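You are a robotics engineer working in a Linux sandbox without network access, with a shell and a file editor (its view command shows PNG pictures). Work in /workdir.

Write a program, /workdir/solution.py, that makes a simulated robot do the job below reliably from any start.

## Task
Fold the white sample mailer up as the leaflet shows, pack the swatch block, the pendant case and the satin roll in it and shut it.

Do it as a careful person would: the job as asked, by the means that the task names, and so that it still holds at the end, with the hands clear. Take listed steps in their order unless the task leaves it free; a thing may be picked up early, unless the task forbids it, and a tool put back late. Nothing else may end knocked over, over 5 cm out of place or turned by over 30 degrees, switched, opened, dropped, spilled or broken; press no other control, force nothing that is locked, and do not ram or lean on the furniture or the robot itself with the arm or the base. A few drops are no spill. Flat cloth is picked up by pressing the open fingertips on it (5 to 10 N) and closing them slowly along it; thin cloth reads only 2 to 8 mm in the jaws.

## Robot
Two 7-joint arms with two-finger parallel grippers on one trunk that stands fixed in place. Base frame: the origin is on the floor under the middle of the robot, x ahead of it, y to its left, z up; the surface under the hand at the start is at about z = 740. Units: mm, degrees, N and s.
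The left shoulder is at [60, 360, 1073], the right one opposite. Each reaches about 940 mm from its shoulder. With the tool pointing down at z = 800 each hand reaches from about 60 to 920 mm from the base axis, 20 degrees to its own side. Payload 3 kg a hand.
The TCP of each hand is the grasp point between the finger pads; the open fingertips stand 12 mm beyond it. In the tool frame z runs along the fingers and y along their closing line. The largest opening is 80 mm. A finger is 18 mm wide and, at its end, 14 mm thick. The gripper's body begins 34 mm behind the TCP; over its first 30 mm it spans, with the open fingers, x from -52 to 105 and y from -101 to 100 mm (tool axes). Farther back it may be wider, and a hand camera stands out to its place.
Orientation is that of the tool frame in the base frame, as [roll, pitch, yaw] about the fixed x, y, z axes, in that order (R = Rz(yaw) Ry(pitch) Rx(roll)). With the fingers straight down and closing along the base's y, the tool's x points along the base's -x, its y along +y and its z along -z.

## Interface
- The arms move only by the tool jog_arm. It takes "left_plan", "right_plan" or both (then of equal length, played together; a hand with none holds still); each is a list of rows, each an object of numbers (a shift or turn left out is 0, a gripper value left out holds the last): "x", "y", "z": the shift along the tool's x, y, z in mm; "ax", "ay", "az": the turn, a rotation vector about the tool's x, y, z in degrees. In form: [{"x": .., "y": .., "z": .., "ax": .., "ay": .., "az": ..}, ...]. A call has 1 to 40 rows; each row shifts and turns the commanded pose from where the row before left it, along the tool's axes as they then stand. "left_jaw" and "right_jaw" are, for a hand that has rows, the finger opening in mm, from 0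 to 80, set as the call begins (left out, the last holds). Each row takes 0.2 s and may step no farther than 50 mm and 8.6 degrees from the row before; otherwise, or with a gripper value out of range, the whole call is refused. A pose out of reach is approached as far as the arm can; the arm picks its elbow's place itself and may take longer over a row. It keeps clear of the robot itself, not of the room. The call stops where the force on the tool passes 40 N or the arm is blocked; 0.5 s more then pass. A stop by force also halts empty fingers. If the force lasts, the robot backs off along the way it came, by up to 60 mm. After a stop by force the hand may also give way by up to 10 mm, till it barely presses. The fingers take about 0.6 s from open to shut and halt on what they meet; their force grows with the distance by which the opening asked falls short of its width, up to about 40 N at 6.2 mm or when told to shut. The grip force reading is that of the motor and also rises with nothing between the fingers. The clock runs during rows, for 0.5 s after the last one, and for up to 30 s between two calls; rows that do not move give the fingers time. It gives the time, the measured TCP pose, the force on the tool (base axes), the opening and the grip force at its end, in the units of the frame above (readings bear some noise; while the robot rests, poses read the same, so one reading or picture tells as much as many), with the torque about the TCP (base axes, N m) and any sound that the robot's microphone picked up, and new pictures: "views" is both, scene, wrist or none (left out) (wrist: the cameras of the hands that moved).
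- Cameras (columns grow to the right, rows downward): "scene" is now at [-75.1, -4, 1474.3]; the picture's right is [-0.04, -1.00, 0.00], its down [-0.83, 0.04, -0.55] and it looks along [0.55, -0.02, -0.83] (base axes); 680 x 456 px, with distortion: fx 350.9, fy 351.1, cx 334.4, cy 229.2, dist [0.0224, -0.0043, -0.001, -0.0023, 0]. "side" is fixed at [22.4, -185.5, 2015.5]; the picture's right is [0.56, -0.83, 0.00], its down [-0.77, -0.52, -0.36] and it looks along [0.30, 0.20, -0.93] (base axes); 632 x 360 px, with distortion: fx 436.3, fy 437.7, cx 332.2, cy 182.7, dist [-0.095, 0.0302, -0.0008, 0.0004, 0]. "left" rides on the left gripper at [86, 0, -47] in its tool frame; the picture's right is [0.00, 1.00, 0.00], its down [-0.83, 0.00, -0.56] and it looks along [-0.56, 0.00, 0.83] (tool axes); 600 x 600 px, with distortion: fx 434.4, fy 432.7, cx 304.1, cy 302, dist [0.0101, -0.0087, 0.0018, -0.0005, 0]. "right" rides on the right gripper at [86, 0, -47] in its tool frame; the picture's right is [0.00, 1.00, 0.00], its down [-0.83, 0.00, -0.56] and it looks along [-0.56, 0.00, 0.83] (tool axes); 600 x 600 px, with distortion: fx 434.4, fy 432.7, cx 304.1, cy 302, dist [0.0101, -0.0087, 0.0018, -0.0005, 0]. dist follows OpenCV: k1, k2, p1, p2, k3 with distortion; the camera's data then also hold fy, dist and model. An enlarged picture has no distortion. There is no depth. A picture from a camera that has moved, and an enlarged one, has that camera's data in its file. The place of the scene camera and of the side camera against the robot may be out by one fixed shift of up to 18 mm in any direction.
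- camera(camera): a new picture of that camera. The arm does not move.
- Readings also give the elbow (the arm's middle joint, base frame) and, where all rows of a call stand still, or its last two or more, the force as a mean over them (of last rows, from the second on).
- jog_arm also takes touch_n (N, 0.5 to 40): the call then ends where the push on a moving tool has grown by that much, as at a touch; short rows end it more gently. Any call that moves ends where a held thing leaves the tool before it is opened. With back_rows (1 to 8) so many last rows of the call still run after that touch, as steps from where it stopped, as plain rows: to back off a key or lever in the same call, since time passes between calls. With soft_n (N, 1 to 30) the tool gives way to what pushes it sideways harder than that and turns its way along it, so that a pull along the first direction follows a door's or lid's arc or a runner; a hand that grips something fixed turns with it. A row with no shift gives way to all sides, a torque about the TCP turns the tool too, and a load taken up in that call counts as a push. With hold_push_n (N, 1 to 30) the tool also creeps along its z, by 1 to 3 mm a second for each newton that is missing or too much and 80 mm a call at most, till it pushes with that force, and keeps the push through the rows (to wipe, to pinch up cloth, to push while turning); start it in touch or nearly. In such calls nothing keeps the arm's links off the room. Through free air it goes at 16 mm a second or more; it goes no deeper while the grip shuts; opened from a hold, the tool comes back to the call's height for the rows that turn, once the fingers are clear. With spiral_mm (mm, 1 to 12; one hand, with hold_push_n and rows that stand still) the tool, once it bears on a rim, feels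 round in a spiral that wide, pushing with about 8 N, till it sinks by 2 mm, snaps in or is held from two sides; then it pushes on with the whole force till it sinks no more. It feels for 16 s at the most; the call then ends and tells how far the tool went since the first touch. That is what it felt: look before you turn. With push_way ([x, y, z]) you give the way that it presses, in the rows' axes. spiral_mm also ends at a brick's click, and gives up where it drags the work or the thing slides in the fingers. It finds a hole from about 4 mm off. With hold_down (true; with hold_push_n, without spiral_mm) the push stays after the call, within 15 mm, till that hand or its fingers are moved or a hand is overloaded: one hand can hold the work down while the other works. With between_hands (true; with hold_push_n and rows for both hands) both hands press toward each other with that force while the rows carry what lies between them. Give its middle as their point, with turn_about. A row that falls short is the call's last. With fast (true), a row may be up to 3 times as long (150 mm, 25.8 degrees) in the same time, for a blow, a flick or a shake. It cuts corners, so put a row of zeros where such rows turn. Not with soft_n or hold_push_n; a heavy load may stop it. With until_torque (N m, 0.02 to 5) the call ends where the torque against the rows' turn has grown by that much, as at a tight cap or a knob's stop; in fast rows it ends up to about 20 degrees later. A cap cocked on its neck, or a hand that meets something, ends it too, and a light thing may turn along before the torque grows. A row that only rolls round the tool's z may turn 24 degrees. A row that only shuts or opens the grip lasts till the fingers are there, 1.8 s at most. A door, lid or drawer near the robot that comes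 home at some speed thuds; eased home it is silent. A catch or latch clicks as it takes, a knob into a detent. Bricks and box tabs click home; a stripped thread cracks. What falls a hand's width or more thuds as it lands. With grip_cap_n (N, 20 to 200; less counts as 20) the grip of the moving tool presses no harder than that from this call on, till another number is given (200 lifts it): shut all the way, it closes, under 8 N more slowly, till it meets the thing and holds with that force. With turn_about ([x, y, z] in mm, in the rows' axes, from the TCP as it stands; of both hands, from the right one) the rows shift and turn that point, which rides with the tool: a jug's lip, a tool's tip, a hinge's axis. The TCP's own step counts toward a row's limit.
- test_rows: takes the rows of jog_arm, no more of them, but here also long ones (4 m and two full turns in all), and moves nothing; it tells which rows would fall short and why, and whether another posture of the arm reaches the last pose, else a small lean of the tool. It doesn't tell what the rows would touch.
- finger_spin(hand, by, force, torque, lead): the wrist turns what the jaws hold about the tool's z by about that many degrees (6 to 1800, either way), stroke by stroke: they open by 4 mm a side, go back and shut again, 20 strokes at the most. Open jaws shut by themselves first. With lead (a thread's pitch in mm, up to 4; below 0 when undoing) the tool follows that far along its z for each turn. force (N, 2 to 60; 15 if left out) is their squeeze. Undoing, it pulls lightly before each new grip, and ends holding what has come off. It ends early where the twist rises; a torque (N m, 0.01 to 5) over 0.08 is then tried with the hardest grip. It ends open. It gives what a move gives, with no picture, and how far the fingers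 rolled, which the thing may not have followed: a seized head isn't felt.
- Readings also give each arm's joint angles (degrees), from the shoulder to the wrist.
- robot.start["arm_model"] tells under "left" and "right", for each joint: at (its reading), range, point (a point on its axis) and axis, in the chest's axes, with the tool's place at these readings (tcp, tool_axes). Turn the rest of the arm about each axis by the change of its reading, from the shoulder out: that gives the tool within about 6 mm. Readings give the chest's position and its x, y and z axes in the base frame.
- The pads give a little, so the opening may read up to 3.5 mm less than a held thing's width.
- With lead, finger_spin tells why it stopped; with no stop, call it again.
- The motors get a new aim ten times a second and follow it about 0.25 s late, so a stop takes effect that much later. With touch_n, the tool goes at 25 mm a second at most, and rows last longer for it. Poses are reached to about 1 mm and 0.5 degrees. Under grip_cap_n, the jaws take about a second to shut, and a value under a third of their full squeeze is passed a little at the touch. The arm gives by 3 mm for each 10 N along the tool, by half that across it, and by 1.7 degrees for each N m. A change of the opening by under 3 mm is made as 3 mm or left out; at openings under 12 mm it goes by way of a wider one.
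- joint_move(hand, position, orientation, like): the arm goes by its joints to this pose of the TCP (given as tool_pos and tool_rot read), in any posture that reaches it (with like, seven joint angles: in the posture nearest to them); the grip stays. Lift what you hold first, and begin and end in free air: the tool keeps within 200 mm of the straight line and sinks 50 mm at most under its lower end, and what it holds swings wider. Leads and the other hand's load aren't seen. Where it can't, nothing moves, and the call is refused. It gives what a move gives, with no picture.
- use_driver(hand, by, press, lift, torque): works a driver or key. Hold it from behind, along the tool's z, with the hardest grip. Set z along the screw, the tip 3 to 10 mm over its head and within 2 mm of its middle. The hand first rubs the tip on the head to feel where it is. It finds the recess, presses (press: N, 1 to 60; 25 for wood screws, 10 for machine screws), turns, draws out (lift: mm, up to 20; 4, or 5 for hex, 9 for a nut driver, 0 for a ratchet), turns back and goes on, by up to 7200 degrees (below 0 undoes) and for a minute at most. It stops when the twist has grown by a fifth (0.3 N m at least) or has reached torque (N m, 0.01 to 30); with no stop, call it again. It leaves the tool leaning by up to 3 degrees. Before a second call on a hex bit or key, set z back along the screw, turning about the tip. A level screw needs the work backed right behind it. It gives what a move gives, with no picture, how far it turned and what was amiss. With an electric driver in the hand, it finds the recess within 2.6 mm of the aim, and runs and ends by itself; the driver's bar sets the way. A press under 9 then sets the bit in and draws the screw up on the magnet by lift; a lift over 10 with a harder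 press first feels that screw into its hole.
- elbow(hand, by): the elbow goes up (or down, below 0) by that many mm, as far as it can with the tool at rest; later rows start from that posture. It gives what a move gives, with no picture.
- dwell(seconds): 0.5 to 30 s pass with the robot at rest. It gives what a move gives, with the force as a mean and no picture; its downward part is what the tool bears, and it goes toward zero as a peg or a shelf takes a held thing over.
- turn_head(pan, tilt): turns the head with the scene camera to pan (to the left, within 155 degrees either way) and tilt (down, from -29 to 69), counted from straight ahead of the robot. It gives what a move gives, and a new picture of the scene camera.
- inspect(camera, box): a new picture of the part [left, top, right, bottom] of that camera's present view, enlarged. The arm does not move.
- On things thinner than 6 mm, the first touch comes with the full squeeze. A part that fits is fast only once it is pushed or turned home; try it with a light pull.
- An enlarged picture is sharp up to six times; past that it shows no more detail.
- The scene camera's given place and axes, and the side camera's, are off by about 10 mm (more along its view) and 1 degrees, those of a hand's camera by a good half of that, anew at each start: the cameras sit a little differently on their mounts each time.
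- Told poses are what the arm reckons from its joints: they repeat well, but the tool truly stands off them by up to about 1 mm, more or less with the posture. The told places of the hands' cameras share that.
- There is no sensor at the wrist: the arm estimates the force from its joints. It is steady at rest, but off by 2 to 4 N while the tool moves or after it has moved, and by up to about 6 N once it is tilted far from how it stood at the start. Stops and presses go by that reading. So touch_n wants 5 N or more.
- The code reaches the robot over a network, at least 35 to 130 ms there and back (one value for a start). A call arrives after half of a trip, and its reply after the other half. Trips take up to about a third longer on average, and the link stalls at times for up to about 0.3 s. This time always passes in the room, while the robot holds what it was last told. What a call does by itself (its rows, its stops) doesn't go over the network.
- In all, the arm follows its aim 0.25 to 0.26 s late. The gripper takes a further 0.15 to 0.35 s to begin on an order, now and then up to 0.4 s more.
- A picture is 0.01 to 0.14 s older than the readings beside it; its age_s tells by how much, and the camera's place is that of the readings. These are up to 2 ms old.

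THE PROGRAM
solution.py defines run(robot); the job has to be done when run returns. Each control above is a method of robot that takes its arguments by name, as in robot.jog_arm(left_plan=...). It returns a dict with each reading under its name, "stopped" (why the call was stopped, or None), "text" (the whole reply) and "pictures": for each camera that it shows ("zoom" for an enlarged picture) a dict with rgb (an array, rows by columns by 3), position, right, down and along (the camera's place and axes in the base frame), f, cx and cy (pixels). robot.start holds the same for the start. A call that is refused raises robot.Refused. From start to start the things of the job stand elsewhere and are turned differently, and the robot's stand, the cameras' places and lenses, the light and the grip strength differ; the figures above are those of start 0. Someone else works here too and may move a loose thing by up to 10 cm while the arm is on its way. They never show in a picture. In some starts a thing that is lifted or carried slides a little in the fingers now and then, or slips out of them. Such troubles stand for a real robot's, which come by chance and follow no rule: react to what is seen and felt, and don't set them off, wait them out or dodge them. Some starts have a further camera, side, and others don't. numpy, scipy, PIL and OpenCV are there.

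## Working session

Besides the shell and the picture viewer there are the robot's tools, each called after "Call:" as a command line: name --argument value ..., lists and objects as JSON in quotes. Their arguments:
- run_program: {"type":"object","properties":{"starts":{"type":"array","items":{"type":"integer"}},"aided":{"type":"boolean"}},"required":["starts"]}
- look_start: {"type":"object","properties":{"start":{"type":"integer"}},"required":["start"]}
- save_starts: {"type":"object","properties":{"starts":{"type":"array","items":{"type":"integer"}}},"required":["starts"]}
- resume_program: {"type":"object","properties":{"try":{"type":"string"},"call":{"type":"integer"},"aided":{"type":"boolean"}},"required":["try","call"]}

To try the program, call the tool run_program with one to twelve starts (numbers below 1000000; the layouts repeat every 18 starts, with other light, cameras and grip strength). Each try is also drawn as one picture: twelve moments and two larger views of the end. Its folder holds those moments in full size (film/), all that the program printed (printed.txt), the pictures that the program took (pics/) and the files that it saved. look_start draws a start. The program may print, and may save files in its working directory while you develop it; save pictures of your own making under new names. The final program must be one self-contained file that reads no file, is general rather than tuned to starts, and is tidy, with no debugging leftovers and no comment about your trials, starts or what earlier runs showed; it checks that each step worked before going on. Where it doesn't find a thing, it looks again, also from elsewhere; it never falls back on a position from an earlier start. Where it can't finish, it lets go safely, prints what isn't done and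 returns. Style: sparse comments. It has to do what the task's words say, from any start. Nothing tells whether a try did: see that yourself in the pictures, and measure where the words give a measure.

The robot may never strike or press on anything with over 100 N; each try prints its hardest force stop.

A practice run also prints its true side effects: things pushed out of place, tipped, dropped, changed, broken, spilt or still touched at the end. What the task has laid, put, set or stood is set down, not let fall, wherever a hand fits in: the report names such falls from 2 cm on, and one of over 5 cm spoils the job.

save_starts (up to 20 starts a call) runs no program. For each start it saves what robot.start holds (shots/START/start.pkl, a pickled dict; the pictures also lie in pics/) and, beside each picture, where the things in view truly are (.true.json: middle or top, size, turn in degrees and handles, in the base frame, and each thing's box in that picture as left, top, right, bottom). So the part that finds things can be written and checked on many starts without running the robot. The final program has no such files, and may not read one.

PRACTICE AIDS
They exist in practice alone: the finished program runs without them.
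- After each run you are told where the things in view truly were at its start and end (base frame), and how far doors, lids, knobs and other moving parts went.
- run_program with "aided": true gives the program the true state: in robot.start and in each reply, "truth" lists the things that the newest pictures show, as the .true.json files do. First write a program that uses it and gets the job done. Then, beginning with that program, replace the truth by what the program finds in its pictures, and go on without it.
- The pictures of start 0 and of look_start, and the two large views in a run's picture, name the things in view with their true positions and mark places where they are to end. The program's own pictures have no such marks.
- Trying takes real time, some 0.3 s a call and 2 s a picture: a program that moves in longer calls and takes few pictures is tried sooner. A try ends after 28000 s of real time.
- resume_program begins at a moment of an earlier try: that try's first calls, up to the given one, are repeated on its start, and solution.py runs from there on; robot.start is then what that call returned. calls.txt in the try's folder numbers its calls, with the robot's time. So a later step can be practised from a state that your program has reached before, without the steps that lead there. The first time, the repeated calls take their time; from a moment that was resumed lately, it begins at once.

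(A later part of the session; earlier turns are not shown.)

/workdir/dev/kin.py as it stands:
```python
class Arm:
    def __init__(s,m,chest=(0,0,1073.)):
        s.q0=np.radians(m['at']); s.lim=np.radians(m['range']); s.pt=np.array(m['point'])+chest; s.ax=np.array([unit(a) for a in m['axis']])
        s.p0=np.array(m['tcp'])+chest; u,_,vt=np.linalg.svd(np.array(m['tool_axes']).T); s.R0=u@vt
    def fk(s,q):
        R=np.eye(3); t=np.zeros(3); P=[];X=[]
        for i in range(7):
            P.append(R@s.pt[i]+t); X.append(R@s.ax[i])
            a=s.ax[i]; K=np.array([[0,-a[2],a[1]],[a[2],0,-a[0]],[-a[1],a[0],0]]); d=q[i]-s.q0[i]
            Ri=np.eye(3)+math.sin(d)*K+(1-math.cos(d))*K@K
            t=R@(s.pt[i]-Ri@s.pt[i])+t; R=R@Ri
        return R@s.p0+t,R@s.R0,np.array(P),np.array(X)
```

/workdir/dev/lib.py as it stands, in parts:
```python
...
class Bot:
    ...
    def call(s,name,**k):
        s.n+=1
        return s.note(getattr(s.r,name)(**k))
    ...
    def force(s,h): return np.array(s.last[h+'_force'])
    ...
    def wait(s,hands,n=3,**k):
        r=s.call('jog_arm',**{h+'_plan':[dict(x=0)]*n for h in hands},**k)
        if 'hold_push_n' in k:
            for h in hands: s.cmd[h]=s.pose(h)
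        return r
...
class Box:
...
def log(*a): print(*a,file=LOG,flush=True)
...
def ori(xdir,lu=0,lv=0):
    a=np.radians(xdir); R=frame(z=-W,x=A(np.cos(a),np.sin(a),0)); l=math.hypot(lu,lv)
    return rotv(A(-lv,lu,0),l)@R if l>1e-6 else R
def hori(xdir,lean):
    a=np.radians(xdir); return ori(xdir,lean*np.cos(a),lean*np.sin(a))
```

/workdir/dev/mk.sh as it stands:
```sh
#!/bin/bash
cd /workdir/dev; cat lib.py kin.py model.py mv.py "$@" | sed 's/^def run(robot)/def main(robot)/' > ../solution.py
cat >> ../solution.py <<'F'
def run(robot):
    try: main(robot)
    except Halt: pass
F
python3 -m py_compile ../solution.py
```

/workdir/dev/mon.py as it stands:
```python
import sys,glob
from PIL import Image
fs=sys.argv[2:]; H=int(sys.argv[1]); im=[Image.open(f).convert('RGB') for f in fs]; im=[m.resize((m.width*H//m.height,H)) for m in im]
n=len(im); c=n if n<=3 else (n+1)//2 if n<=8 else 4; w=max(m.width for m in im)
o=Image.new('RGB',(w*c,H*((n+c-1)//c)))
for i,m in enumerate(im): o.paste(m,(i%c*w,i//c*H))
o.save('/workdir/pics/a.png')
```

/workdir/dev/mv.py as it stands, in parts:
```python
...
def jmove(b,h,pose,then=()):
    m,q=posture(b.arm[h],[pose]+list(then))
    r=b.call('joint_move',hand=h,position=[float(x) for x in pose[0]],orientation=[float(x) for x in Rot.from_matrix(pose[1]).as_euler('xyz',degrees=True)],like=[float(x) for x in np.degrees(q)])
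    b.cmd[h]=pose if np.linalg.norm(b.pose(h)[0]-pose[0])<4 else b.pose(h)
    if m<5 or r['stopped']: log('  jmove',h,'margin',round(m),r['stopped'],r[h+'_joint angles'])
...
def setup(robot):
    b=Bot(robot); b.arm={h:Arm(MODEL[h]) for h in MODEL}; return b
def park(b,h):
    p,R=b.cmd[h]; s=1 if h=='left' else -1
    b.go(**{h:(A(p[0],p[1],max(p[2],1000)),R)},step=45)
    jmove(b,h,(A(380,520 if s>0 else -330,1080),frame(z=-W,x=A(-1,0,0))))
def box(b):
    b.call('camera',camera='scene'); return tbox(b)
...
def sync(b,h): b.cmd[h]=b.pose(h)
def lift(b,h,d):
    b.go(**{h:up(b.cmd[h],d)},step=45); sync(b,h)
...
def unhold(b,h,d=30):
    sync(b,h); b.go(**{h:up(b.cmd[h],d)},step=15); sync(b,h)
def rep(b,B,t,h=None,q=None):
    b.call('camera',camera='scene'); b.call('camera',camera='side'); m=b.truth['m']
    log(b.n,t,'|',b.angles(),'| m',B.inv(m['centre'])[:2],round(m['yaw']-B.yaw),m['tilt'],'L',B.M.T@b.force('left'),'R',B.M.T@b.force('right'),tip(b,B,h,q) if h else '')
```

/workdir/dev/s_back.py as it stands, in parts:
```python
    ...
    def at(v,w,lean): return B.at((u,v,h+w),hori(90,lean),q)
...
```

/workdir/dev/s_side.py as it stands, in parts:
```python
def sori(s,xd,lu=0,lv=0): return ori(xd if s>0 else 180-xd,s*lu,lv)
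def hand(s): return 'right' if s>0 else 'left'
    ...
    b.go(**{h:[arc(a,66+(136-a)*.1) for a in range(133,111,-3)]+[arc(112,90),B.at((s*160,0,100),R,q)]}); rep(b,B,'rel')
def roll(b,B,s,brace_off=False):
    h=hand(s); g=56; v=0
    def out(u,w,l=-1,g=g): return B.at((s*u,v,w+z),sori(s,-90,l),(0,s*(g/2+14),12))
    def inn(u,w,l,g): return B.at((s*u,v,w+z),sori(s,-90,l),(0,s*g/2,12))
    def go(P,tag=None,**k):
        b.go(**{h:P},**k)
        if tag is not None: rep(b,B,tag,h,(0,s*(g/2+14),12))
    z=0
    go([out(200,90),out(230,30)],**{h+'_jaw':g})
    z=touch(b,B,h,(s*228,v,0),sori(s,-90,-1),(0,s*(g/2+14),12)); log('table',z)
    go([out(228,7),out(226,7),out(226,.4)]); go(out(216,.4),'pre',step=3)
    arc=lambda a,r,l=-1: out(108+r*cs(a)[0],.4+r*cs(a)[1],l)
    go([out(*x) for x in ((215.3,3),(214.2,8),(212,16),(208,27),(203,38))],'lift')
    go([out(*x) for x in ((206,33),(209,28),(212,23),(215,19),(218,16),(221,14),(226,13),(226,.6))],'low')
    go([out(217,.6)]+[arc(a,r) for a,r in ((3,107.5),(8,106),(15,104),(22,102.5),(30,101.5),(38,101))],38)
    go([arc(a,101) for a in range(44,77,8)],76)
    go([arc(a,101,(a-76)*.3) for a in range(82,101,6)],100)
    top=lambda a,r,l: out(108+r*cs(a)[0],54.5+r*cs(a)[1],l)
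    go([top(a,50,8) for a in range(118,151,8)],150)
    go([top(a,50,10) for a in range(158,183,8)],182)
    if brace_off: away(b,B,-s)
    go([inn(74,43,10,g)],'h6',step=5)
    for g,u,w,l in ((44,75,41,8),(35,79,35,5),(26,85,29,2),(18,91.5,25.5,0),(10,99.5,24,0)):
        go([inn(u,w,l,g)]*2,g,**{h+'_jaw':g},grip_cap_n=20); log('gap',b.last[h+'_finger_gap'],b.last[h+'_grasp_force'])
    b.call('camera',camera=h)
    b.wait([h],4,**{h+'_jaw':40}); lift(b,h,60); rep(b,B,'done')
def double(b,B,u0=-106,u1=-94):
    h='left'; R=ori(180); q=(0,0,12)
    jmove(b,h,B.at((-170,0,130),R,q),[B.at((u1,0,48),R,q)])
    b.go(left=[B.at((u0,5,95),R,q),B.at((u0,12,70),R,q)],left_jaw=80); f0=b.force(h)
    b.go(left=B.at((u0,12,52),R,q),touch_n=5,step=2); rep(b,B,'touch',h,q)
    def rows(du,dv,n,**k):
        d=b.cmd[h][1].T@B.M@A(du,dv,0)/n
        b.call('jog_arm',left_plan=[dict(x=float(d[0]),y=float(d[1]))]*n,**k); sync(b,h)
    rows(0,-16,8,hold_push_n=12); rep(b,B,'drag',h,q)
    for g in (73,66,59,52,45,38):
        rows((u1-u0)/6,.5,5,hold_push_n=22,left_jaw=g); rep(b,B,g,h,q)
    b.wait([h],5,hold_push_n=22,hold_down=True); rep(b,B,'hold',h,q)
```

View /workdir/pics/a.png

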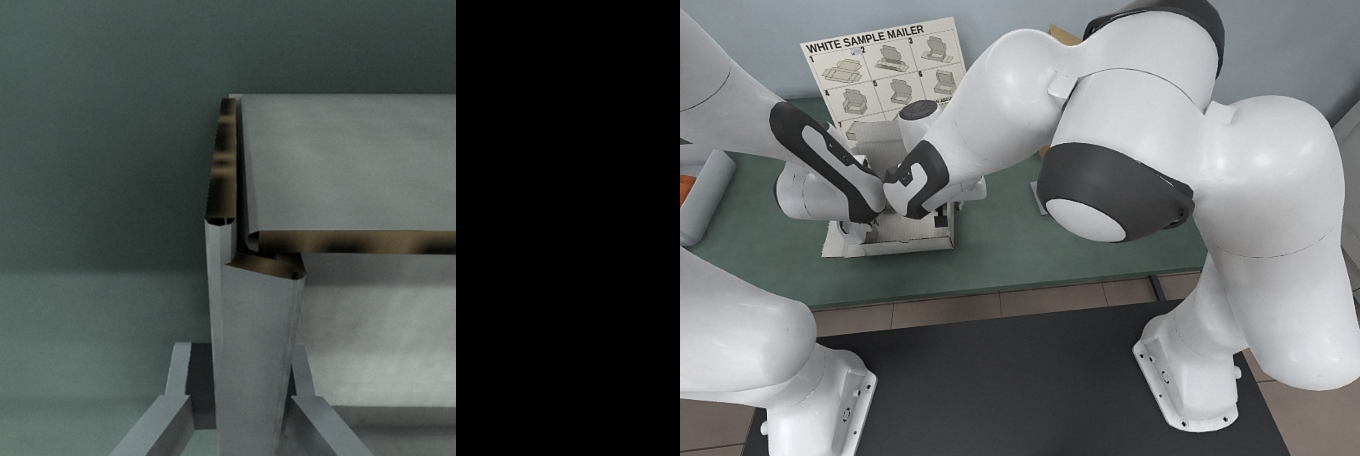

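```bash
cd /workdir/dev; cat > e22.py <<'F'
def run(robot):
    b=setup(robot); B=box(b); s=1; h='right'; v=0; z=.6
    def inn(u,w,l,g): return B.at((s*u,v,w+z),sori(s,-90,l),(0,s*g/2,12))
    r=b.wait([h],4,right_jaw=13); log(r.keys()); rep(b,B,13,h,(0,6.5,12))
    b.go(right=inn(98,14,0,13))
    for n in (8,14,20,26,32):
        r=b.wait([h],6,hold_push_n=min(n,30)); rep(b,B,n,h,(0,6.5,12)); log([l for l in r['text'].split('\n') if ': [' not in l and '_' not in l.split(':')[0]])
    unhold(b,h,12); b.wait([h],4,**{h+'_jaw':40}); lift(b,h,70); rep(b,B,'done')
    unhold(b,'left',14); lift(b,'left',40); rep(b,B,'left off'); b.go(left=B.at((-200,-20,130),ori(180))); rep(b,B,'left off')
    b.go(right=B.at((50,0,120),sori(1,-90,-30))); b.call('camera',camera='right')
F
./mk.sh s_front.py s_back.py s_side.py e22.py
```

```text
(no output)
```

Call:
resume_program --try "050_start3" --call 219 --aided true

```text
start 3: the program ran to its end; ended at 285 s after 34 calls; force stops 0; side effects: none; picture: runs/051_start3/film.png
truly, at the start (base frame, mm): white sample mailer middle [355.0, 95.0, 741.0], turned -101.0 degrees; swatch block middle [497.0, -161.0, 758.0], turned 12.0 degrees; white sample mailer inside top [359.0, 94.0, 743.0], turned -101.0 degrees; pendant case middle [510.0, -245.0, 758.0], turned 5.0 degrees; satin roll middle [522.0, -329.0, 758.0], turned 9.0 degrees; white sample mailer back wall middle [452.0, 76.0, 741.0], turned to -0.0 degrees (shut 90.0, open 0.0); mailing box lid middle [797.0, -336.0, 900.0], turned to 25.8 degrees (shut 0.0, open 125.0); white sample mailer lid middle [546.0, 58.0, 741.0], turned to 0.0 degrees (shut 90.0, open 0.0); white sample mailer left lid wing middle [572.0, 172.0, 741.0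], turned to 0.0 degrees (shut 90.0, open 0.0); white sample mailer left back ear middle [477.0, 211.0, 741.0], turned to 0.0 degrees (shut 90.0, open 0.0); white sample mailer right lid wing middle [527.0, -57.0, 741.0], turned to 0.0 degrees (shut 90.0, open 0.0); white sample mailer right back ear middle [424.0, -58.0, 741.0], turned to 0.0 degrees (shut 90.0, open 0.0); white sample mailer tuck flap middle [637.0, 40.0, 741.0], turned to 0.0 degrees (shut 90.0, open 0.0); white sample mailer left outer wall middle [381.0, 228.0, 741.0], turned to 0.0 degrees (shut 90.0, open 0.0); white sample mailer right outer wall middle [329.0, -37.0, 741.0], turned to 0.0 degrees (shut 90.0, open 0.0); white sample mailer left wall top middle [387.0, 257.0, 741.0], turned to 0.0 degrees (shut 90.0, open 0.0)
truly, at the end (base frame, mm): white sample mailer middle [438.0, 226.0, 741.0], turned -93.0 degrees; swatch block middle [497.0, -161.0, 758.0], turned 12.0 degrees; white sample mailer inside top [442.0, 226.0, 743.0], turned -93.0 degrees; pendant case middle [510.0, -245.0, 758.0], turned 5.0 degrees; satin roll middle [522.0, -329.0, 758.0], turned 9.0 degrees; white sample mailer right wall top middle [432.0, 121.0, 796.0], turned to 69.9 degrees (shut 90.0, open 0.0); white sample mailer right inner wall middle [433.0, 125.0, 771.0], turned to 106.9 degrees (shut 90.0, open 0.0); white sample mailer right outer wall middle [432.0, 117.0, 768.0], turned to 89.7 degrees (shut 90.0, open 0.0); white sample mailer lid middle [528.0, 221.0, 863.0], turned to -4.5 degrees (shut 90.0, open 0.0); white sample mailer right front ear middle [393.0, 123.0, 767.0], turned to 89.6 degrees (shut 90.0, open 0.0); white sample mailer right lid wing middle [522.0, 105.0, 866.0],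 turned to 0.2 degrees (shut 90.0, open 0.0); white sample mailer front wall middle [367.0, 230.0, 768.0], turned to 89.9 degrees (shut 90.0, open 0.0); white sample mailer back wall middle [512.0, 222.0, 768.0], turned to 84.0 degrees (shut 90.0, open 0.0); white sample mailer left inner wall middle [448.0, 420.0, 742.0], turned to -0.0 degrees (shut 90.0, open 0.0); white sample mailer left front ear middle [404.0, 334.0, 767.0], turned to 87.3 degrees (shut 90.0, open 0.0); white sample mailer left wall top middle [447.0, 390.0, 742.0], turned to -0.0 degrees (shut 90.0, open 0.0)
truly, parts that move: white sample mailer back wall turns from 90 (shut) to 0 (open) degrees: -0 at the start, -0 to 85.7 on the way, 84 at the end; mailing box lid turns from 0 (shut) to 125 (open) degrees: 25.8 at the start, 25.8 to 25.8 on the way, 25.8 at the end; white sample mailer lid turns from 90 (shut) to 0 (open) degrees: 0 at the start, -4.5 to 0 on the way, -4.5 at the end; white sample mailer left lid wing turns from 90 (shut) to 0 (open) degrees: 0 at the start, 0 to 0.1 on the way, 0.1 at the end; white sample mailer left back ear turns from 90 (shut) to 0 (open) degrees: 0 at the start, 0 to 107.3 on the way, 88.1 at the end; white sample mailer right lid wing turns from 90 (shut) to 0 (open) degrees: 0 at the start, 0 to 0.2 on the way, 0.2 at the end; white sample mailer right back ear turns from 90 (shut) to 0 (open) degrees: 0 at the start, 0 to 0 on the way, 0 at the end; white sample mailer tuck flap turns from 90 (shut) to 0 (open) degrees: 0 at the start, 0 to 0 on the way, 0 at the end
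```

```bash
cd /workdir; d=$(ls -d runs/* | tail -1); echo $d; cat $d/log.txt
```

```text
runs/051_start3
dict_keys(['stopped', 'text', 'time', 'left_tool_pos', 'left_tool_rot', 'left_force', 'left_mean force', 'left_still pressing with', 'left_torque', 'left_finger_gap', 'left_grasp_force', 'left_joint angles', 'left_elbow', 'right_tool_pos', 'right_tool_rot', 'right_force', 'right_mean force', 'right_torque', 'right_finger_gap', 'right_grasp_force', 'right_joint angles', 'right_elbow', "right joints allow a turn about the tool's z of", 'chest position', 'chest axes', 'head pan, tilt', 'truth', 'pictures'])
4 13 | B=84 F=91 Lbe=107 Lfe=106 Rfe=90 Ri=108 Ro=90 Rt=70 | m [0. 0.] 0 0 L [ 2.3 -2.8 22.3] R [-0.5 -0.8 -1.1] [98.3  0.3 15.8]
8 8 | B=84 F=91 Lbe=107 Lfe=106 Rfe=90 Ri=107 Ro=90 Rt=70 | m [0. 0.] 0 0 L [ 2.  -2.3 21.9] R [ 0.5 -2.   8.1] [98.2  0.2 11.8]
['time: 266.8']
11 14 | B=85 F=91 Lbe=107 Lfe=106 Rfe=90 Ri=107 Ro=90 Rt=70 | m [0. 0.] 0 0 L [ 2.  -2.2 21.8] R [ 2.7 -3.6 14.4] [97.9  0.3 11.7]
['time: 268.6']
14 20 | B=85 F=91 Lbe=107 Lfe=106 Rfe=90 Ri=108 Ro=90 Rt=70 | m [0. 0.] 0 0 L [ 1.8 -2.  21.7] R [ 3.9 -4.3 21.5] [97.3  0.4 12. ]
['time: 270.5']
17 26 | B=85 F=91 Lbe=107 Lfe=106 Rfe=90 Ri=108 Ro=90 Rt=70 | m [0. 0.] 0 0 L [ 1.7 -1.7 21.4] R [ 4.4 -5.2 25.7] [97.1  0.5 12. ]
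['time: 272.4']
20 32 | B=85 F=91 Lbe=107 Lfe=106 Rfe=90 Ri=108 Ro=90 Rt=70 | m [0. 1.] 0 0 L [ 1.6 -1.8 21.3] R [ 6.2 -4.6 31.7] [96.7  0.6 12. ]
['time: 274.3']
25 done | F=91 Lbe=107 Lfe=106 Rfe=90 Ri=107 Ro=90 Rt=70 | m [0. 1.] 0 0 L [ 2.  -2.8 22.3] R [ 0.4 -0.1 -0.8] 
29 left off | F=90 Lbe=88 Lfe=87 Rfe=90 Ri=107 Ro=90 Rt=70 | m [-5.  9.] -3 0 L [-1.4  0.   0.1] R [ 0.8  0.3 -0.4] 
32 left off | F=90 Lfe=87 lid=-4 Rfe=90 Ri=107 Ro=90 Rt=70 | m [-5.  9.] -3 0 L [ 0.2 -0.4 -0.1] R [ 0.   1.1 -0.6] 
```

```bash
cd /workdir/dev; cat > e22.py <<'F'
def run(robot):
    b=setup(robot); B=box(b); s=1; h='right'; v=0; z=.6
    def inn(u,w,l,g): return B.at((s*u,v,w+z),sori(s,-90,l),(0,s*g/2,12))
    r=b.wait([h],4,right_jaw=14); rep(b,B,13,h,(0,6.5,12))
    b.go(right=inn(97.8,11,0,14))
    for g in (10.5,9.5,0):
      r=b.wait([h],7,right_jaw=g,grip_cap_n=20); rep(b,B,g,h,(0,5,12)); log('gap',b.last[h+'_finger_gap'],b.last[h+'_grasp_force'])
      for n in (10,20,30):
        r=b.wait([h],6,hold_push_n=n); rep(b,B,n,h,(0,5,12)); log([l for l in r['text'].split('\n')[1:] if ': [' not in l and '_' not in l.split(':')[0]])
      sync(b,h); b.wait([h],3,right_jaw=14); b.go(right=inn(97.8,11,0,14)); rep(b,B,'open',h,(0,5,12))
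    unhold(b,h,12); b.wait([h],4,**{h+'_jaw':40}); lift(b,h,70); rep(b,B,'done')
F
./mk.sh s_front.py s_back.py s_side.py e22.py
```

```text
(no output)
```

Call:
resume_program --try "050_start3" --call 219 --aided true

```text
start 3: the program ran to its end; ended at 302 s after 58 calls; force stops 0; side effects: sample mailer left front ear is still touched; sample mailer left back ear is still touched; sample mailer lid is still touched; picture: runs/052_start3/film.png
truly, at the start (base frame, mm): white sample mailer middle [355.0, 95.0, 741.0], turned -101.0 degrees; swatch block middle [497.0, -161.0, 758.0], turned 12.0 degrees; white sample mailer inside top [359.0, 94.0, 743.0], turned -101.0 degrees; pendant case middle [510.0, -245.0, 758.0], turned 5.0 degrees; satin roll middle [522.0, -329.0, 758.0], turned 9.0 degrees; white sample mailer back wall middle [452.0, 76.0, 741.0], turned to -0.0 degrees (shut 90.0, open 0.0); mailing box lid middle [797.0, -336.0, 900.0], turned to 25.8 degrees (shut 0.0, open 125.0); white sample mailer lid middle [546.0, 58.0, 741.0], turned to 0.0 degrees (shut 90.0, open 0.0); white sample mailer left lid wing middle [572.0, 172.0, 741.0], turned to 0.0 degrees (shut 90.0, open 0.0); white sample mailer left back ear middle [477.0, 211.0, 741.0], turned to 0.0 degrees (shut 90.0, open 0.0); white sample mailer right lid wing middle [527.0, -57.0, 741.0], turned to 0.0 degrees (shut 90.0, open 0.0); white sample mailer right back ear middle [424.0, -58.0, 741.0], turned to 0.0 degrees (shut 90.0, open 0.0); white sample mailer tuck flap middle [637.0, 40.0, 741.0], turned to 0.0 degrees (shut 90.0, open 0.0); white sample mailer left outer wall middle [381.0, 228.0, 741.0], turned to 0.0 degrees (shut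 90.0, open 0.0); white sample mailer right outer wall middle [329.0, -37.0, 741.0], turned to 0.0 degrees (shut 90.0, open 0.0); white sample mailer left wall top middle [387.0, 257.0, 741.0], turned to 0.0 degrees (shut 90.0, open 0.0)
truly, at the end (base frame, mm): white sample mailer middle [430.0, 222.0, 741.0], turned -90.0 degrees; swatch block middle [497.0, -161.0, 758.0], turned 12.0 degrees; white sample mailer inside top [434.0, 222.0, 743.0], turned -90.0 degrees; pendant case middle [510.0, -245.0, 758.0], turned 5.0 degrees; satin roll middle [522.0, -329.0, 758.0], turned 9.0 degrees; white sample mailer right wall top middle [430.0, 117.0, 795.0], turned to 90.1 degrees (shut 90.0, open 0.0); white sample mailer left back ear middle [474.0, 316.0, 769.0], turned to 108.4 degrees (shut 90.0, open 0.0); white sample mailer left front ear middle [390.0, 317.0, 766.0], turned to 107.1 degrees (shut 90.0, open 0.0); white sample mailer right outer wall middle [430.0, 113.0, 768.0], turned to 89.5 degrees (shut 90.0, open 0.0); white sample mailer right inner wall middle [430.0, 120.0, 768.0], turned to 89.1 degrees (shut 90.0, open 0.0); white sample mailer left outer wall middle [431.0, 357.0, 742.0], turned to 0.4 degrees (shut 90.0, open 0.0); white sample mailer right front ear middle [391.0, 117.0, 766.0], turned to 89.6 degrees (shut 90.0, open 0.0); white sample mailer right back ear middle [471.0, 116.0, 769.0], turned to 89.6 degrees (shut 90.0, open 0.0); white sample mailer left wall top middle [431.0, 387.0, 742.0], turned to -0.0 degrees (shut 90.0, open 0.0); white sample mailer right lid wing middle [538.0, 105.0, 860.0], turned to 0.2 degrees (shut 90.0, open 0.0); white sample mailer left inner wall middle [431.0, 416.0, 742.0], turned to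 -0.0 degrees (shut 90.0, open 0.0)
truly, parts that move: white sample mailer back wall turns from 90 (shut) to 0 (open) degrees: -0 at the start, -0 to -0 on the way, -0 at the end; mailing box lid turns from 0 (shut) to 125 (open) degrees: 25.8 at the start, 25.8 to 25.8 on the way, 25.8 at the end; white sample mailer lid turns from 90 (shut) to 0 (open) degrees: 0 at the start, 0 to 0 on the way, 0 at the end; white sample mailer left lid wing turns from 90 (shut) to 0 (open) degrees: 0 at the start, 0 to 0 on the way, 0 at the end; white sample mailer left back ear turns from 90 (shut) to 0 (open) degrees: 0 at the start, 0 to 108.4 on the way, 108.4 at the end; white sample mailer right lid wing turns from 90 (shut) to 0 (open) degrees: 0 at the start, 0 to 0.2 on the way, 0.2 at the end; white sample mailer right back ear turns from 90 (shut) to 0 (open) degrees: 0 at the start, 0 to 90.8 on the way, 89.6 at the end; white sample mailer tuck flap turns from 90 (shut) to 0 (open) degrees: 0 at the start, 0 to 0 on the way, 0 at the end
```

```bash
cd /workdir; d=$(ls -d runs/* | tail -1); echo $d; cat $d/log.txt | grep -v '^\[\]'
```

```text
runs/052_start3
4 13 | F=91 Lbe=107 Lfe=106 Rbe=90 Rfe=90 Ri=107 Ro=90 Rt=70 | m [0. 0.] 0 0 L [ 2.1 -2.8 22.3] R [ 0.2 -0.4 -0.8] [98.5  0.4 16. ]
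8 10.5 | F=91 Lbe=107 Lfe=106 Rbe=90 Rfe=90 Ri=108 Ro=90 Rt=70 | m [0. 0.] 0 0 L [ 2.1 -2.5 22. ] R [-0.6 -0.6  7.1] [99.2  0.2 12.1]
gap 11.5 1.5
11 10 | F=91 Lbe=107 Lfe=106 Rbe=90 Rfe=90 Ri=108 Ro=90 Rt=70 | m [0. 0.] 0 0 L [ 2.2 -2.2 21.9] R [-0.  -1.4 11.1] [99.2  0.3 12. ]
14 20 | F=91 Lbe=107 Lfe=106 Rbe=90 Rfe=90 Ri=94 Ro=90 Rt=86 | m [0. 0.] 0 0 L [ 2.1 -2.6 21.8] R [ 1.5 -2.7 15. ] [99.3  0.5 10.4]
['heard: click, click']
17 30 | F=91 Lbe=107 Lfe=106 Rbe=90 Rfe=90 Ri=89 Ro=90 Rt=90 | m [0. 1.] 0 0 L [ 2. -2. 21.] R [ 6.4 -5.3 31.8] [98.5  0.5  9.7]
21 open | F=91 Lbe=108 Lfe=106 Rbe=90 Rfe=90 Ri=90 Ro=90 Rt=90 | m [0. 1.] 0 0 L [ 2.1 -1.9 21.4] R [ 0.9 -3.8 24.9] [98.3  0.7  9.8]
24 9.5 | F=91 Lbe=108 Lfe=107 Rbe=90 Rfe=90 Ri=89 Ro=90 Rt=91 | m [0. 1.] 0 0 L [ 2.  -2.  21.3] R [ 3.6 -4.4 25.5] [99.6  0.7  9.6]
gap 9.9 4.7
27 10 | F=91 Lbe=108 Lfe=107 Rbe=90 Rfe=90 Ri=89 Ro=90 Rt=91 | m [0. 1.] 0 0 L [ 2.7 -2.1 20.8] R [ 0.2  0.6 -1.6] [99.8  0.5  9.8]
['stopped in row 4 (right hand): the held thing left the tool; the commanded pose is now the measured one']
30 20 | F=91 Lbe=108 Lfe=107 Rbe=90 Rfe=90 Ri=89 Ro=90 Rt=91 | m [0. 1.] 0 0 L [ 1.9 -2.3 21.5] R [ 7.4 -5.  18.9] [99.3  0.8  9.6]
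33 30 | F=91 Lbe=108 Lfe=107 Rbe=90 Rfe=90 Ri=89 Ro=90 Rt=91 | m [0. 1.] 0 0 L [ 1.7 -1.7 21. ] R [ 8.8 -7.4 29.5] [98.8  1.1  9.7]
37 open | F=91 Lbe=108 Lfe=107 Rbe=91 Rfe=91 Ri=89 Ro=90 Rt=90 | m [-1.  1.] 0 0 L [ 2.2 -1.6 21.2] R [ 5.7 -5.7 23.5] [98.4  0.7  9.8]
40 0 | F=91 Lbe=108 Lfe=107 Rbe=90 Rfe=90 Ri=89 Ro=90 Rt=92 | m [-1.  1.] 0 0 L [ 2.1 -1.8 21.4] R [ 5.2 -3.9 25.7] [99.3  0.7  9.6]
gap 9.2 18.6
43 10 | F=91 Lbe=108 Lfe=107 Rbe=90 Rfe=90 Ri=89 Ro=90 Rt=92 | m [-1.  1.] 0 0 L [ 2.1 -2.7 22.2] R [ 1.2 -0.2  9.9] [99.3  0.7  9.6]
46 20 | F=91 Lbe=108 Lfe=107 Rbe=90 Rfe=90 Ri=89 Ro=90 Rt=92 | m [-1.  1.] 0 0 L [ 1.9 -2.1 21.5] R [ 5.  -3.4 21.5] [99.2  0.7  9.6]
49 30 | F=91 Lbe=108 Lfe=107 Rbe=90 Rfe=90 Ri=89 Ro=90 Rt=92 | m [-1.  1.] 0 0 L [ 1.8 -1.7 21.2] R [ 5.7 -5.  30.1] [99.2  0.8  9.6]
53 open | F=91 Lbe=108 Lfe=107 Rbe=90 Rfe=90 Ri=89 Ro=90 Rt=90 | m [-1.  1.] 0 0 L [ 1.8 -2.1 21.8] R [ 0.8 -0.4 22. ] [98.6  0.8  9.8]
58 done | Lbe=108 Lfe=107 Rbe=90 Rfe=90 Ri=89 Ro=90 Rt=90 | m [-1.  1.] 0 0 L [ 2.4 -2.3 21.6] R [ 0.1 -0.4 -1.7] 
```

```bash
cd /workdir/dev; python3 - <<'F'
s=open('s_side.py').read()
a=s.index("    if brace_off: away"); b=s.index("def double")
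s=s[:a]+'''    go([inn(74,43,10,g)],step=5)
    for g,u,w,l in ((44,75,34,7),(35,77,22,3),(28,83,16,1),(22,88,13,0)):
        go([inn(u,w,l,g)]*2,**{h+'_jaw':g},grip_cap_n=30)
    rep(b,B,'near')
    go([inn(99.3,13,0,10.5)]*8,'pinch',**{h+'_jaw':10.5}); log('gap',b.last[h+'_finger_gap'],b.last[h+'_grasp_force'])
    for i in range(3):
        r=b.wait([h],8,hold_push_n=25); rep(b,B,'press',h,(0,s*5,12)); log(r.get('heard'),r['stopped'])
        if 'click' in r['text']: break
def clamp(b,B,s):
    h=hand(s); b.wait([h],6,**{h+'_jaw':0},grip_cap_n=20); b.wait([h],5,hold_push_n=18,hold_down=True)
def undouble(b,B):
    R=ori(180); q=(0,0,12)
    unhold(b,'left',12); b.go(left=[B.at((-100,-5,70),R,q),B.at((-110,-30,90),R,q),B.at((-190,-30,120),R,q)]); rep(b,B,'undouble')
'''+s[b:]
s=s.replace("def roll(b,B,s,brace_off=False):","def roll(b,B,s,jm=False):").replace("    go([out(200,90),out(230,30)]","    if jm: jmove(b,h,out(200,120),[out(228,0),inn(99,13,0,10)])\n    go([out(200,90),out(230,30)]")
s=s.replace("h='left'; R=ori(180); q=(0,0,12)\n    jmove","h='left'; R=ori(180,0,3); q=(0,0,12)\n    jmove")
open('s_side.py','w').write(s)
F
cat > e22.py <<'F'
def run(robot):
    b=setup(robot); B=box(b)
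    clamp(b,B,1); undouble(b,B); B=box(b); roll(b,B,-1,True)
    for h in ('left','right'): unhold(b,h,8); b.wait([h],4,**{h+'_jaw':30}); lift(b,h,70); rep(b,B,'done')
F
./mk.sh s_front.py s_back.py s_side.py e22.py
```

```text
(no output)
```

Call:
resume_program --try "052_start3" --call 236 --aided true

```text
start 3: the program ran to its end; ended at 306 s after 41 calls; force stops 1, the hardest at 40 N; side effects: sample mailer right side is still touched; sample mailer right inner is still touched; sample mailer left inner is still touched; sample mailer right roll is still touched; picture: runs/053_start3/film.png
truly, at the start (base frame, mm): white sample mailer middle [355.0, 95.0, 741.0], turned -101.0 degrees; swatch block middle [497.0, -161.0, 758.0], turned 12.0 degrees; white sample mailer inside top [359.0, 94.0, 743.0], turned -101.0 degrees; pendant case middle [510.0, -245.0, 758.0], turned 5.0 degrees; satin roll middle [522.0, -329.0, 758.0], turned 9.0 degrees; white sample mailer back wall middle [452.0, 76.0, 741.0], turned to -0.0 degrees (shut 90.0, open 0.0); mailing box lid middle [797.0, -336.0, 900.0], turned to 25.8 degrees (shut 0.0, open 125.0); white sample mailer lid middle [546.0, 58.0, 741.0], turned to 0.0 degrees (shut 90.0, open 0.0); white sample mailer left lid wing middle [572.0, 172.0, 741.0], turned to 0.0 degrees (shut 90.0, open 0.0); white sample mailer left back ear middle [477.0, 211.0, 741.0], turned to 0.0 degrees (shut 90.0, open 0.0); white sample mailer right lid wing middle [527.0, -57.0, 741.0], turned to 0.0 degrees (shut 90.0, open 0.0); white sample mailer right back ear middle [424.0, -58.0, 741.0], turned to 0.0 degrees (shut 90.0, open 0.0); white sample mailer tuck flap middle [637.0,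 40.0, 741.0], turned to 0.0 degrees (shut 90.0, open 0.0); white sample mailer left outer wall middle [381.0, 228.0, 741.0], turned to 0.0 degrees (shut 90.0, open 0.0); white sample mailer right outer wall middle [329.0, -37.0, 741.0], turned to 0.0 degrees (shut 90.0, open 0.0); white sample mailer left wall top middle [387.0, 257.0, 741.0], turned to 0.0 degrees (shut 90.0, open 0.0)
truly, at the end (base frame, mm): white sample mailer middle [430.0, 222.0, 742.0], turned -90.0 degrees; swatch block middle [497.0, -161.0, 758.0], turned 12.0 degrees; white sample mailer inside top [434.0, 222.0, 743.0], turned -90.0 degrees; pendant case middle [510.0, -245.0, 758.0], turned 5.0 degrees; satin roll middle [522.0, -329.0, 758.0], turned 9.0 degrees; white sample mailer right inner wall middle [430.0, 120.0, 768.0], turned to 88.9 degrees (shut 90.0, open 0.0); white sample mailer right outer wall middle [430.0, 114.0, 768.0], turned to 89.5 degrees (shut 90.0, open 0.0); white sample mailer left inner wall middle [431.0, 307.0, 773.0], turned to 41.4 degrees (shut 90.0, open 0.0); white sample mailer left outer wall middle [431.0, 330.0, 768.0], turned to 90.1 degrees (shut 90.0, open 0.0); white sample mailer left wall top middle [431.0, 327.0, 794.0], turned to 98.7 degrees (shut 90.0, open 0.0); white sample mailer right wall top middle [430.0, 117.0, 794.0], turned to 91.6 degrees (shut 90.0, open 0.0); white sample mailer right front ear middle [391.0, 117.0, 766.0], turned to 89.6 degrees (shut 90.0, open 0.0); white sample mailer right back ear middle [471.0, 117.0, 768.0], turned to 89.6 degrees (shut 90.0, open 0.0); white sample mailer left back ear middle [471.0, 327.0, 768.0], turned to 89.7 degrees (shut 90.0, open 0.0); white sample mailer left front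 ear middle [392.0, 327.0, 766.0], turned to 89.7 degrees (shut 90.0, open 0.0); white sample mailer back wall middle [503.0, 222.0, 768.0], turned to 87.2 degrees (shut 90.0, open 0.0)
truly, parts that move: white sample mailer back wall turns from 90 (shut) to 0 (open) degrees: -0 at the start, -0 to 87.2 on the way, 87.2 at the end; mailing box lid turns from 0 (shut) to 125 (open) degrees: 25.8 at the start, 25.8 to 25.8 on the way, 25.8 at the end; white sample mailer lid turns from 90 (shut) to 0 (open) degrees: 0 at the start, 0 to 0 on the way, 0 at the end; white sample mailer left lid wing turns from 90 (shut) to 0 (open) degrees: 0 at the start, 0 to 0.1 on the way, 0.1 at the end; white sample mailer left back ear turns from 90 (shut) to 0 (open) degrees: 0 at the start, 0 to 107.6 on the way, 89.7 at the end; white sample mailer right lid wing turns from 90 (shut) to 0 (open) degrees: 0 at the start, 0 to 0.2 on the way, 0.2 at the end; white sample mailer right back ear turns from 90 (shut) to 0 (open) degrees: 0 at the start, 0 to 90.1 on the way, 89.6 at the end; white sample mailer tuck flap turns from 90 (shut) to 0 (open) degrees: 0 at the start, 0 to 0 on the way, 0 at the end
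```

```bash
cd /workdir; d=$(ls -d runs/* | tail -1); echo $d; cat $d/log.txt | grep -v '^\[\]'
```

```text
runs/053_start3
7 undouble | B=87 F=91 Lfe=87 Rbe=90 Rfe=90 Ri=89 Ro=90 Rt=92 | m [-1.  0.] -1 0 L [ 0.1 -0.9  1.6] R [ 2.7 -2.1 19.5] 
table 0.26884597843843494
16 pre | B=87 F=91 Rbe=90 Rfe=90 Ri=89 Ro=90 Rt=92 | m [0. 0.] 1 0 L [-6.9 -0.2  1.1] R [ 2.6 -2.5 19.6] [-218.2    0.     0.5]
19 lift | B=87 F=91 Li=15 Lo=5 Lt=18 Rbe=90 Rfe=90 Ri=89 Ro=90 Rt=92 | m [-0.  1.] 0 0 L [-7.8 -1.3  0.2] R [ 3.1 -2.1 19.3] [-205.5    0.3   38.8]
22 low | B=87 F=91 Lt=5 Rbe=90 Rfe=90 Ri=89 Ro=90 Rt=92 | m [-0.  1.] 0 0 L [-0.7 -1.5  1. ] R [ 4.9 -4.1 18.9] [-225.7   -0.8    0.4]
25 38 | B=87 F=91 Li=14 Lo=22 Lt=23 Rbe=90 Rfe=90 Ri=89 Ro=90 Rt=92 | m [-0.  1.] 0 0 L [-3.9 -2.3  0.5] R [ 3.1 -1.7 16.4] [-188.7   -0.1   62.6]
28 76 | Lbe=88 Lfe=89 Li=10 Lo=62 Lt=21 Rbe=90 Rfe=90 Ri=89 Ro=90 Rt=92 | m [-0.  1.] 1 0 L [-2.6  0.7  2.6] R [ 3.6 -1.7 17.2] [-132.6   -0.2   98.7]
31 100 | Lbe=90 Lfe=90 Li=6 Lo=90 Lt=16 Rbe=90 Rfe=90 Ri=89 Ro=90 Rt=92 | m [-0.  1.] 1 0 L [-3.3 -1.3  2.8] R [ 3.4 -2.2 17.9] [-90.6  -1.   99.5]
34 150 | Lbe=90 Lfe=90 Li=12 Lo=90 Lt=51 Rbe=90 Rfe=90 Ri=89 Ro=90 Rt=92 | m [-0.  1.] 1 0 L [-4.3 -0.1  4.1] R [ 3.5 -2.2 17.6] [-64.6  -0.6  79.4]
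37 182 | Lbe=90 Lfe=90 Li=11 Lo=90 Lt=89 Rbe=90 Rfe=90 Ri=89 Ro=90 Rt=92 | m [-0.  1.] 1 0 L [-1.3 -1.3  4.5] R [ 4.1 -2.7 19.2] [-57.7  -0.1  53.5]
  stopped: 40 stopped in row 2 (left hand): the force on the tool passed its limit at 40 N (the readings are from 
HALT B=87 Lbe=90 Lfe=90 Li=41 Lo=90 Lt=99 Rbe=90 Rfe=90 Ri=89 Ro=90 Rt=92 [430.0, 222.0, 742.0] -90.0
```

```bash
cd /workdir; ls shots/*/pics/000_side.png | wc -l; python3 dev/mon.py 330 shots/{0,3,7,17}/pics/000_scene.png $(ls shots/*/pics/000_side.png | head -4); cat dev/viz.py
```

```text
18
import numpy as np, json, cv2, glob
from PIL import Image
def load(f):
    d=json.load(open(f.replace('.png','.json'))); d={k:(np.array(v) if isinstance(v,list) else v) for k,v in d.items()}; d['rgb']=np.array(Image.open(f).convert('RGB')); return d
def project(p,X):
    X=np.asarray(X,float)-p['position']; z=X@p['along']; x=X@p['right']/z; y=X@p['down']/z
    if 'dist' in p:
        k1,k2,p1,p2,k3=p['dist']; r=x*x+y*y; g=1+k1*r+k2*r*r+k3*r**3
        x,y=x*g+2*p1*x*y+p2*(r+2*x*x),y*g+p1*(r+2*y*y)+2*p2*x*y
    return np.stack([p['f']*x+p['cx'],p.get('fy',p['f'])*y+p['cy']],-1)
def rect(p,c,u,v,ur,vr,s):
    U,V=np.meshgrid(np.arange(ur[0],ur[1],1/s),np.arange(vr[1],vr[0],-1/s))
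    q=project(p,c+U[...,None]*u+V[...,None]*v).astype(np.float32)
    return cv2.remap(p['rgb'],q[...,0],q[...,1],cv2.INTER_CUBIC)
```

View /workdir/pics/a.png

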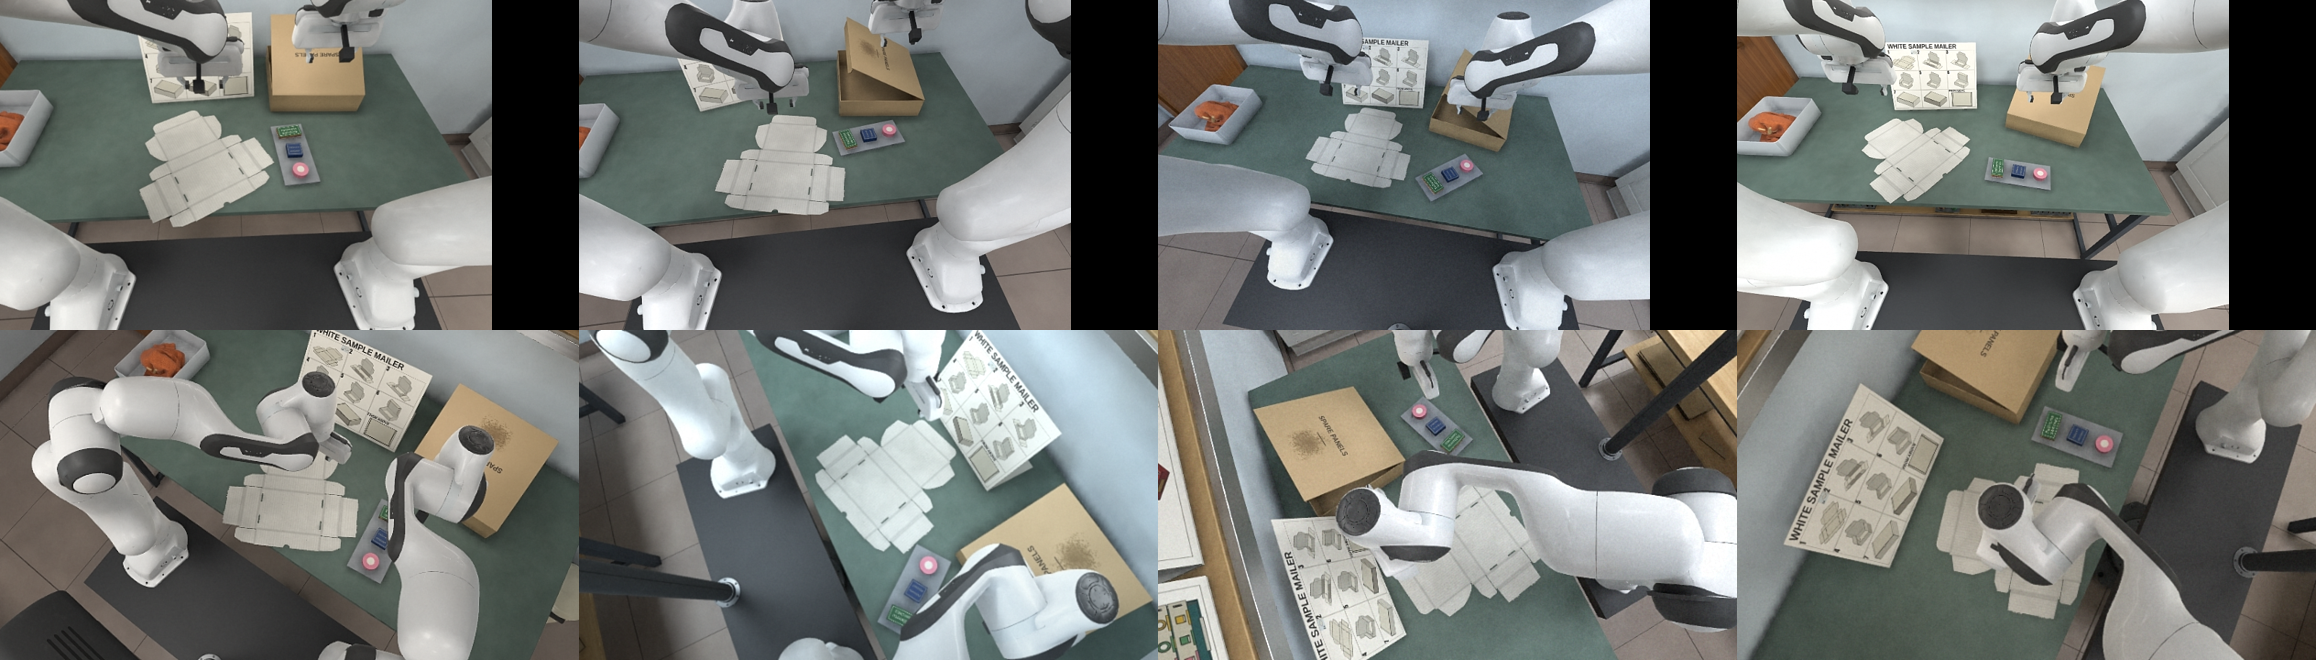

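```bash
cd /workdir/dev; python3 - <<'F'
s=open('s_side.py').read()
s=s.replace("""    h=hand(s); b.wait([h],6,**{h+'_jaw':0},grip_cap_n=20); b.wait([h],5,hold_push_n=18,hold_down=True)""","""    h=hand(s); R=sori(s,-90); q=(0,0,12); sync(b,h)
    b.go(**{h:[B.at((s*104.5,0,16),R,q)]*3,h+'_jaw':26}); b.go(**{h:[B.at((s*104.5,-52,16),R,q),B.at((s*104.5,-52,11),R,q)]})
    b.wait([h],3,hold_push_n=8); b.wait([h],6,**{h+'_jaw':0},grip_cap_n=20); b.wait([h],5,hold_push_n=18,hold_down=True)
def unclamp(b,B,s):
    h=hand(s); sync(b,h); b.wait([h],4,**{h+'_jaw':30}); lift(b,h,90)""")
s=s.replace("g=56; v=0","g=56; v=0 if s>0 else 8")
open('s_side.py','w').write(s)
F
cat > s_pack.py <<'F'
def pack(b,B):
    for name,(u,v),wd,lean,sym in (('swatch block',(-44,2),45,0,180),('satin roll',(42,31),52,12,0),('pendant case',(42,-26),52,0,90)):
        b.call('camera',camera='scene'); t=b.truth[name]; log(t)
        yaw=t['yaw'] if sym else 0
        if sym==180 and t['size'][0]<t['size'][1]: yaw+=90
        if sym: yaw=(yaw+sym/2)%sym-sym/2
        K=Box(t['centre'],yaw-90); R=hori(-90,lean); q=(0,0,12); d=10 if lean else 12
        z=t['centre'][2]+9-740-d
        b.go(right=[K.at((0,0,130),R,q),K.at((0,0,z+25),R,q)],right_jaw=wd+16,step=45)
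        b.go(right=K.at((0,0,z),R,q),step=10)
        b.wait(['right'],7,right_jaw=0,grip_cap_n=20); log('gap',b.last['right_finger_gap'],b.last['right_grasp_force'])
        b.go(right=[K.at((0,0,110),R,q),B.at((u,v-25,110),R,q),B.at((u,v-10,75),R,q),B.at((u,v,45),R,q)],step=40)
        b.go(right=B.at((u,v,18 if lean else 12),R,q),step=8); log('F',b.force('right'))
        b.wait(['right'],4,right_jaw=wd+8)
        b.go(right=[B.at((u,v,45),R,q),B.at((u,v-10,75),R,q),B.at((u,v-25,130),R,q)]); rep(b,B,name)
F
cat > e22.py <<'F'
def run(robot):
    b=setup(robot); B=box(b)
    clamp(b,B,1); undouble(b,B); B=box(b); roll(b,B,-1,True)
    unclamp(b,B,-1); park(b,'left'); unclamp(b,B,1); B=box(b); pack(b,B); park(b,'right'); rep(b,B,'end')
F
./mk.sh s_front.py s_back.py s_side.py s_pack.py e22.py
```

```text
(no output)
```

Call:
resume_program --try "052_start3" --call 236 --aided true

```text
start 3: the program ran to its end; ended at 276 s after 4 calls; force stops 1, the hardest at 40 N; side effects: sample mailer left front ear is still touched; sample mailer left back ear is still touched; sample mailer right inner is still touched; sample mailer lid is still touched; sample mailer right roll is still touched; picture: runs/054_start3/film.png
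truly, at the start (base frame, mm): white sample mailer middle [355.0, 95.0, 741.0], turned -101.0 degrees; swatch block middle [497.0, -161.0, 758.0], turned 12.0 degrees; white sample mailer inside top [359.0, 94.0, 743.0], turned -101.0 degrees; pendant case middle [510.0, -245.0, 758.0], turned 5.0 degrees; satin roll middle [522.0, -329.0, 758.0], turned 9.0 degrees; white sample mailer back wall middle [452.0, 76.0, 741.0], turned to -0.0 degrees (shut 90.0, open 0.0); mailing box lid middle [797.0, -336.0, 900.0], turned to 25.8 degrees (shut 0.0, open 125.0); white sample mailer lid middle [546.0, 58.0, 741.0], turned to 0.0 degrees (shut 90.0, open 0.0); white sample mailer left lid wing middle [572.0, 172.0, 741.0], turned to 0.0 degrees (shut 90.0, open 0.0); white sample mailer left back ear middle [477.0, 211.0, 741.0], turned to 0.0 degrees (shut 90.0, open 0.0); white sample mailer right lid wing middle [527.0, -57.0, 741.0], turned to 0.0 degrees (shut 90.0, open 0.0); white sample mailer right back ear middle [424.0, -58.0, 741.0], turned to 0.0 degrees (shut 90.0, open 0.0); white sample mailer tuck flap middle [637.0, 40.0, 741.0], turned to 0.0 degrees (shut 90.0, open 0.0); white sample mailer left outer wall middle [381.0, 228.0, 741.0], turned to 0.0 degrees (shut 90.0, open 0.0); white sample mailer right outer wall middle [329.0, -37.0, 741.0], turned to 0.0 degrees (shut 90.0, open 0.0); white sample mailer left wall top middle [387.0, 257.0, 741.0], turned to 0.0 degrees (shut 90.0, open 0.0)
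truly, at the end (base frame, mm): white sample mailer middle [415.0, 224.0, 742.0], turned -101.0 degrees; swatch block middle [497.0, -161.0, 758.0], turned 12.0 degrees; white sample mailer inside top [418.0, 223.0, 743.0], turned -101.0 degrees; pendant case middle [510.0, -245.0, 758.0], turned 5.0 degrees; satin roll middle [522.0, -329.0, 758.0], turned 9.0 degrees; white sample mailer right outer wall middle [393.0, 117.0, 768.0], turned to 89.5 degrees (shut 90.0, open 0.0); white sample mailer right inner wall middle [395.0, 124.0, 769.0], turned to 89.0 degrees (shut 90.0, open 0.0); white sample mailer right front ear middle [356.0, 128.0, 766.0], turned to 89.6 degrees (shut 90.0, open 0.0); white sample mailer right wall top middle [394.0, 121.0, 795.0], turned to 90.2 degrees (shut 90.0, open 0.0); white sample mailer right back ear middle [434.0, 112.0, 769.0], turned to 89.6 degrees (shut 90.0, open 0.0); white sample mailer left front ear middle [392.0, 322.0, 766.0], turned to 113.8 degrees (shut 90.0, open 0.0); white sample mailer left back ear middle [475.0, 313.0, 769.0], turned to 100.5 degrees (shut 90.0, open 0.0); white sample mailer left outer wall middle [441.0, 356.0, 742.0], turned to 0.2 degrees (shut 90.0, open 0.0); white sample mailer left wall top middle [447.0, 385.0, 742.0], turned to -0.0 degrees (shut 90.0, open 0.0); white sample mailer front wall middle [345.0, 238.0, 768.0], turned to 91.2 degrees (shut 90.0, open 0.0); white sample mailer left inner wall middle [453.0, 414.0, 742.0], turned to -0.0 degrees (shut 90.0, open 0.0)
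truly, parts that move: white sample mailer back wall turns from 90 (shut) to 0 (open) degrees: -0 at the start, -0 to -0 on the way, -0 at the end; mailing box lid turns from 0 (shut) to 125 (open) degrees: 25.8 at the start, 25.8 to 25.8 on the way, 25.8 at the end; white sample mailer lid turns from 90 (shut) to 0 (open) degrees: 0 at the start, 0 to 0 on the way, 0 at the end; white sample mailer left lid wing turns from 90 (shut) to 0 (open) degrees: 0 at the start, 0 to 0 on the way, 0 at the end; white sample mailer left back ear turns from 90 (shut) to 0 (open) degrees: 0 at the start, 0 to 107.5 on the way, 100.5 at the end; white sample mailer right lid wing turns from 90 (shut) to 0 (open) degrees: 0 at the start, 0 to 0 on the way, 0 at the end; white sample mailer right back ear turns from 90 (shut) to 0 (open) degrees: 0 at the start, 0 to 90.1 on the way, 89.6 at the end; white sample mailer tuck flap turns from 90 (shut) to 0 (open) degrees: 0 at the start, 0 to 0 on the way, 0 at the end
```

```bash
cd /workdir; d=$(ls -d runs/* | tail -1); echo $d; cat $d/log.txt | grep -v '^\[\]' | sed 's/Rbe=90 Rfe=90 Ri=89 Ro=90//'; tail -1 $d/calls.txt
```

```text
runs/054_start3
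  stopped: 3 stopped in row 3 (left hand): the force on the tool passed its limit at 40 N (the readings are from 
HALT F=91 Lbe=102 Lfe=117  Rt=90 [414.0, 224.0, 742.0] -101.0
240 275.8 s camera
```

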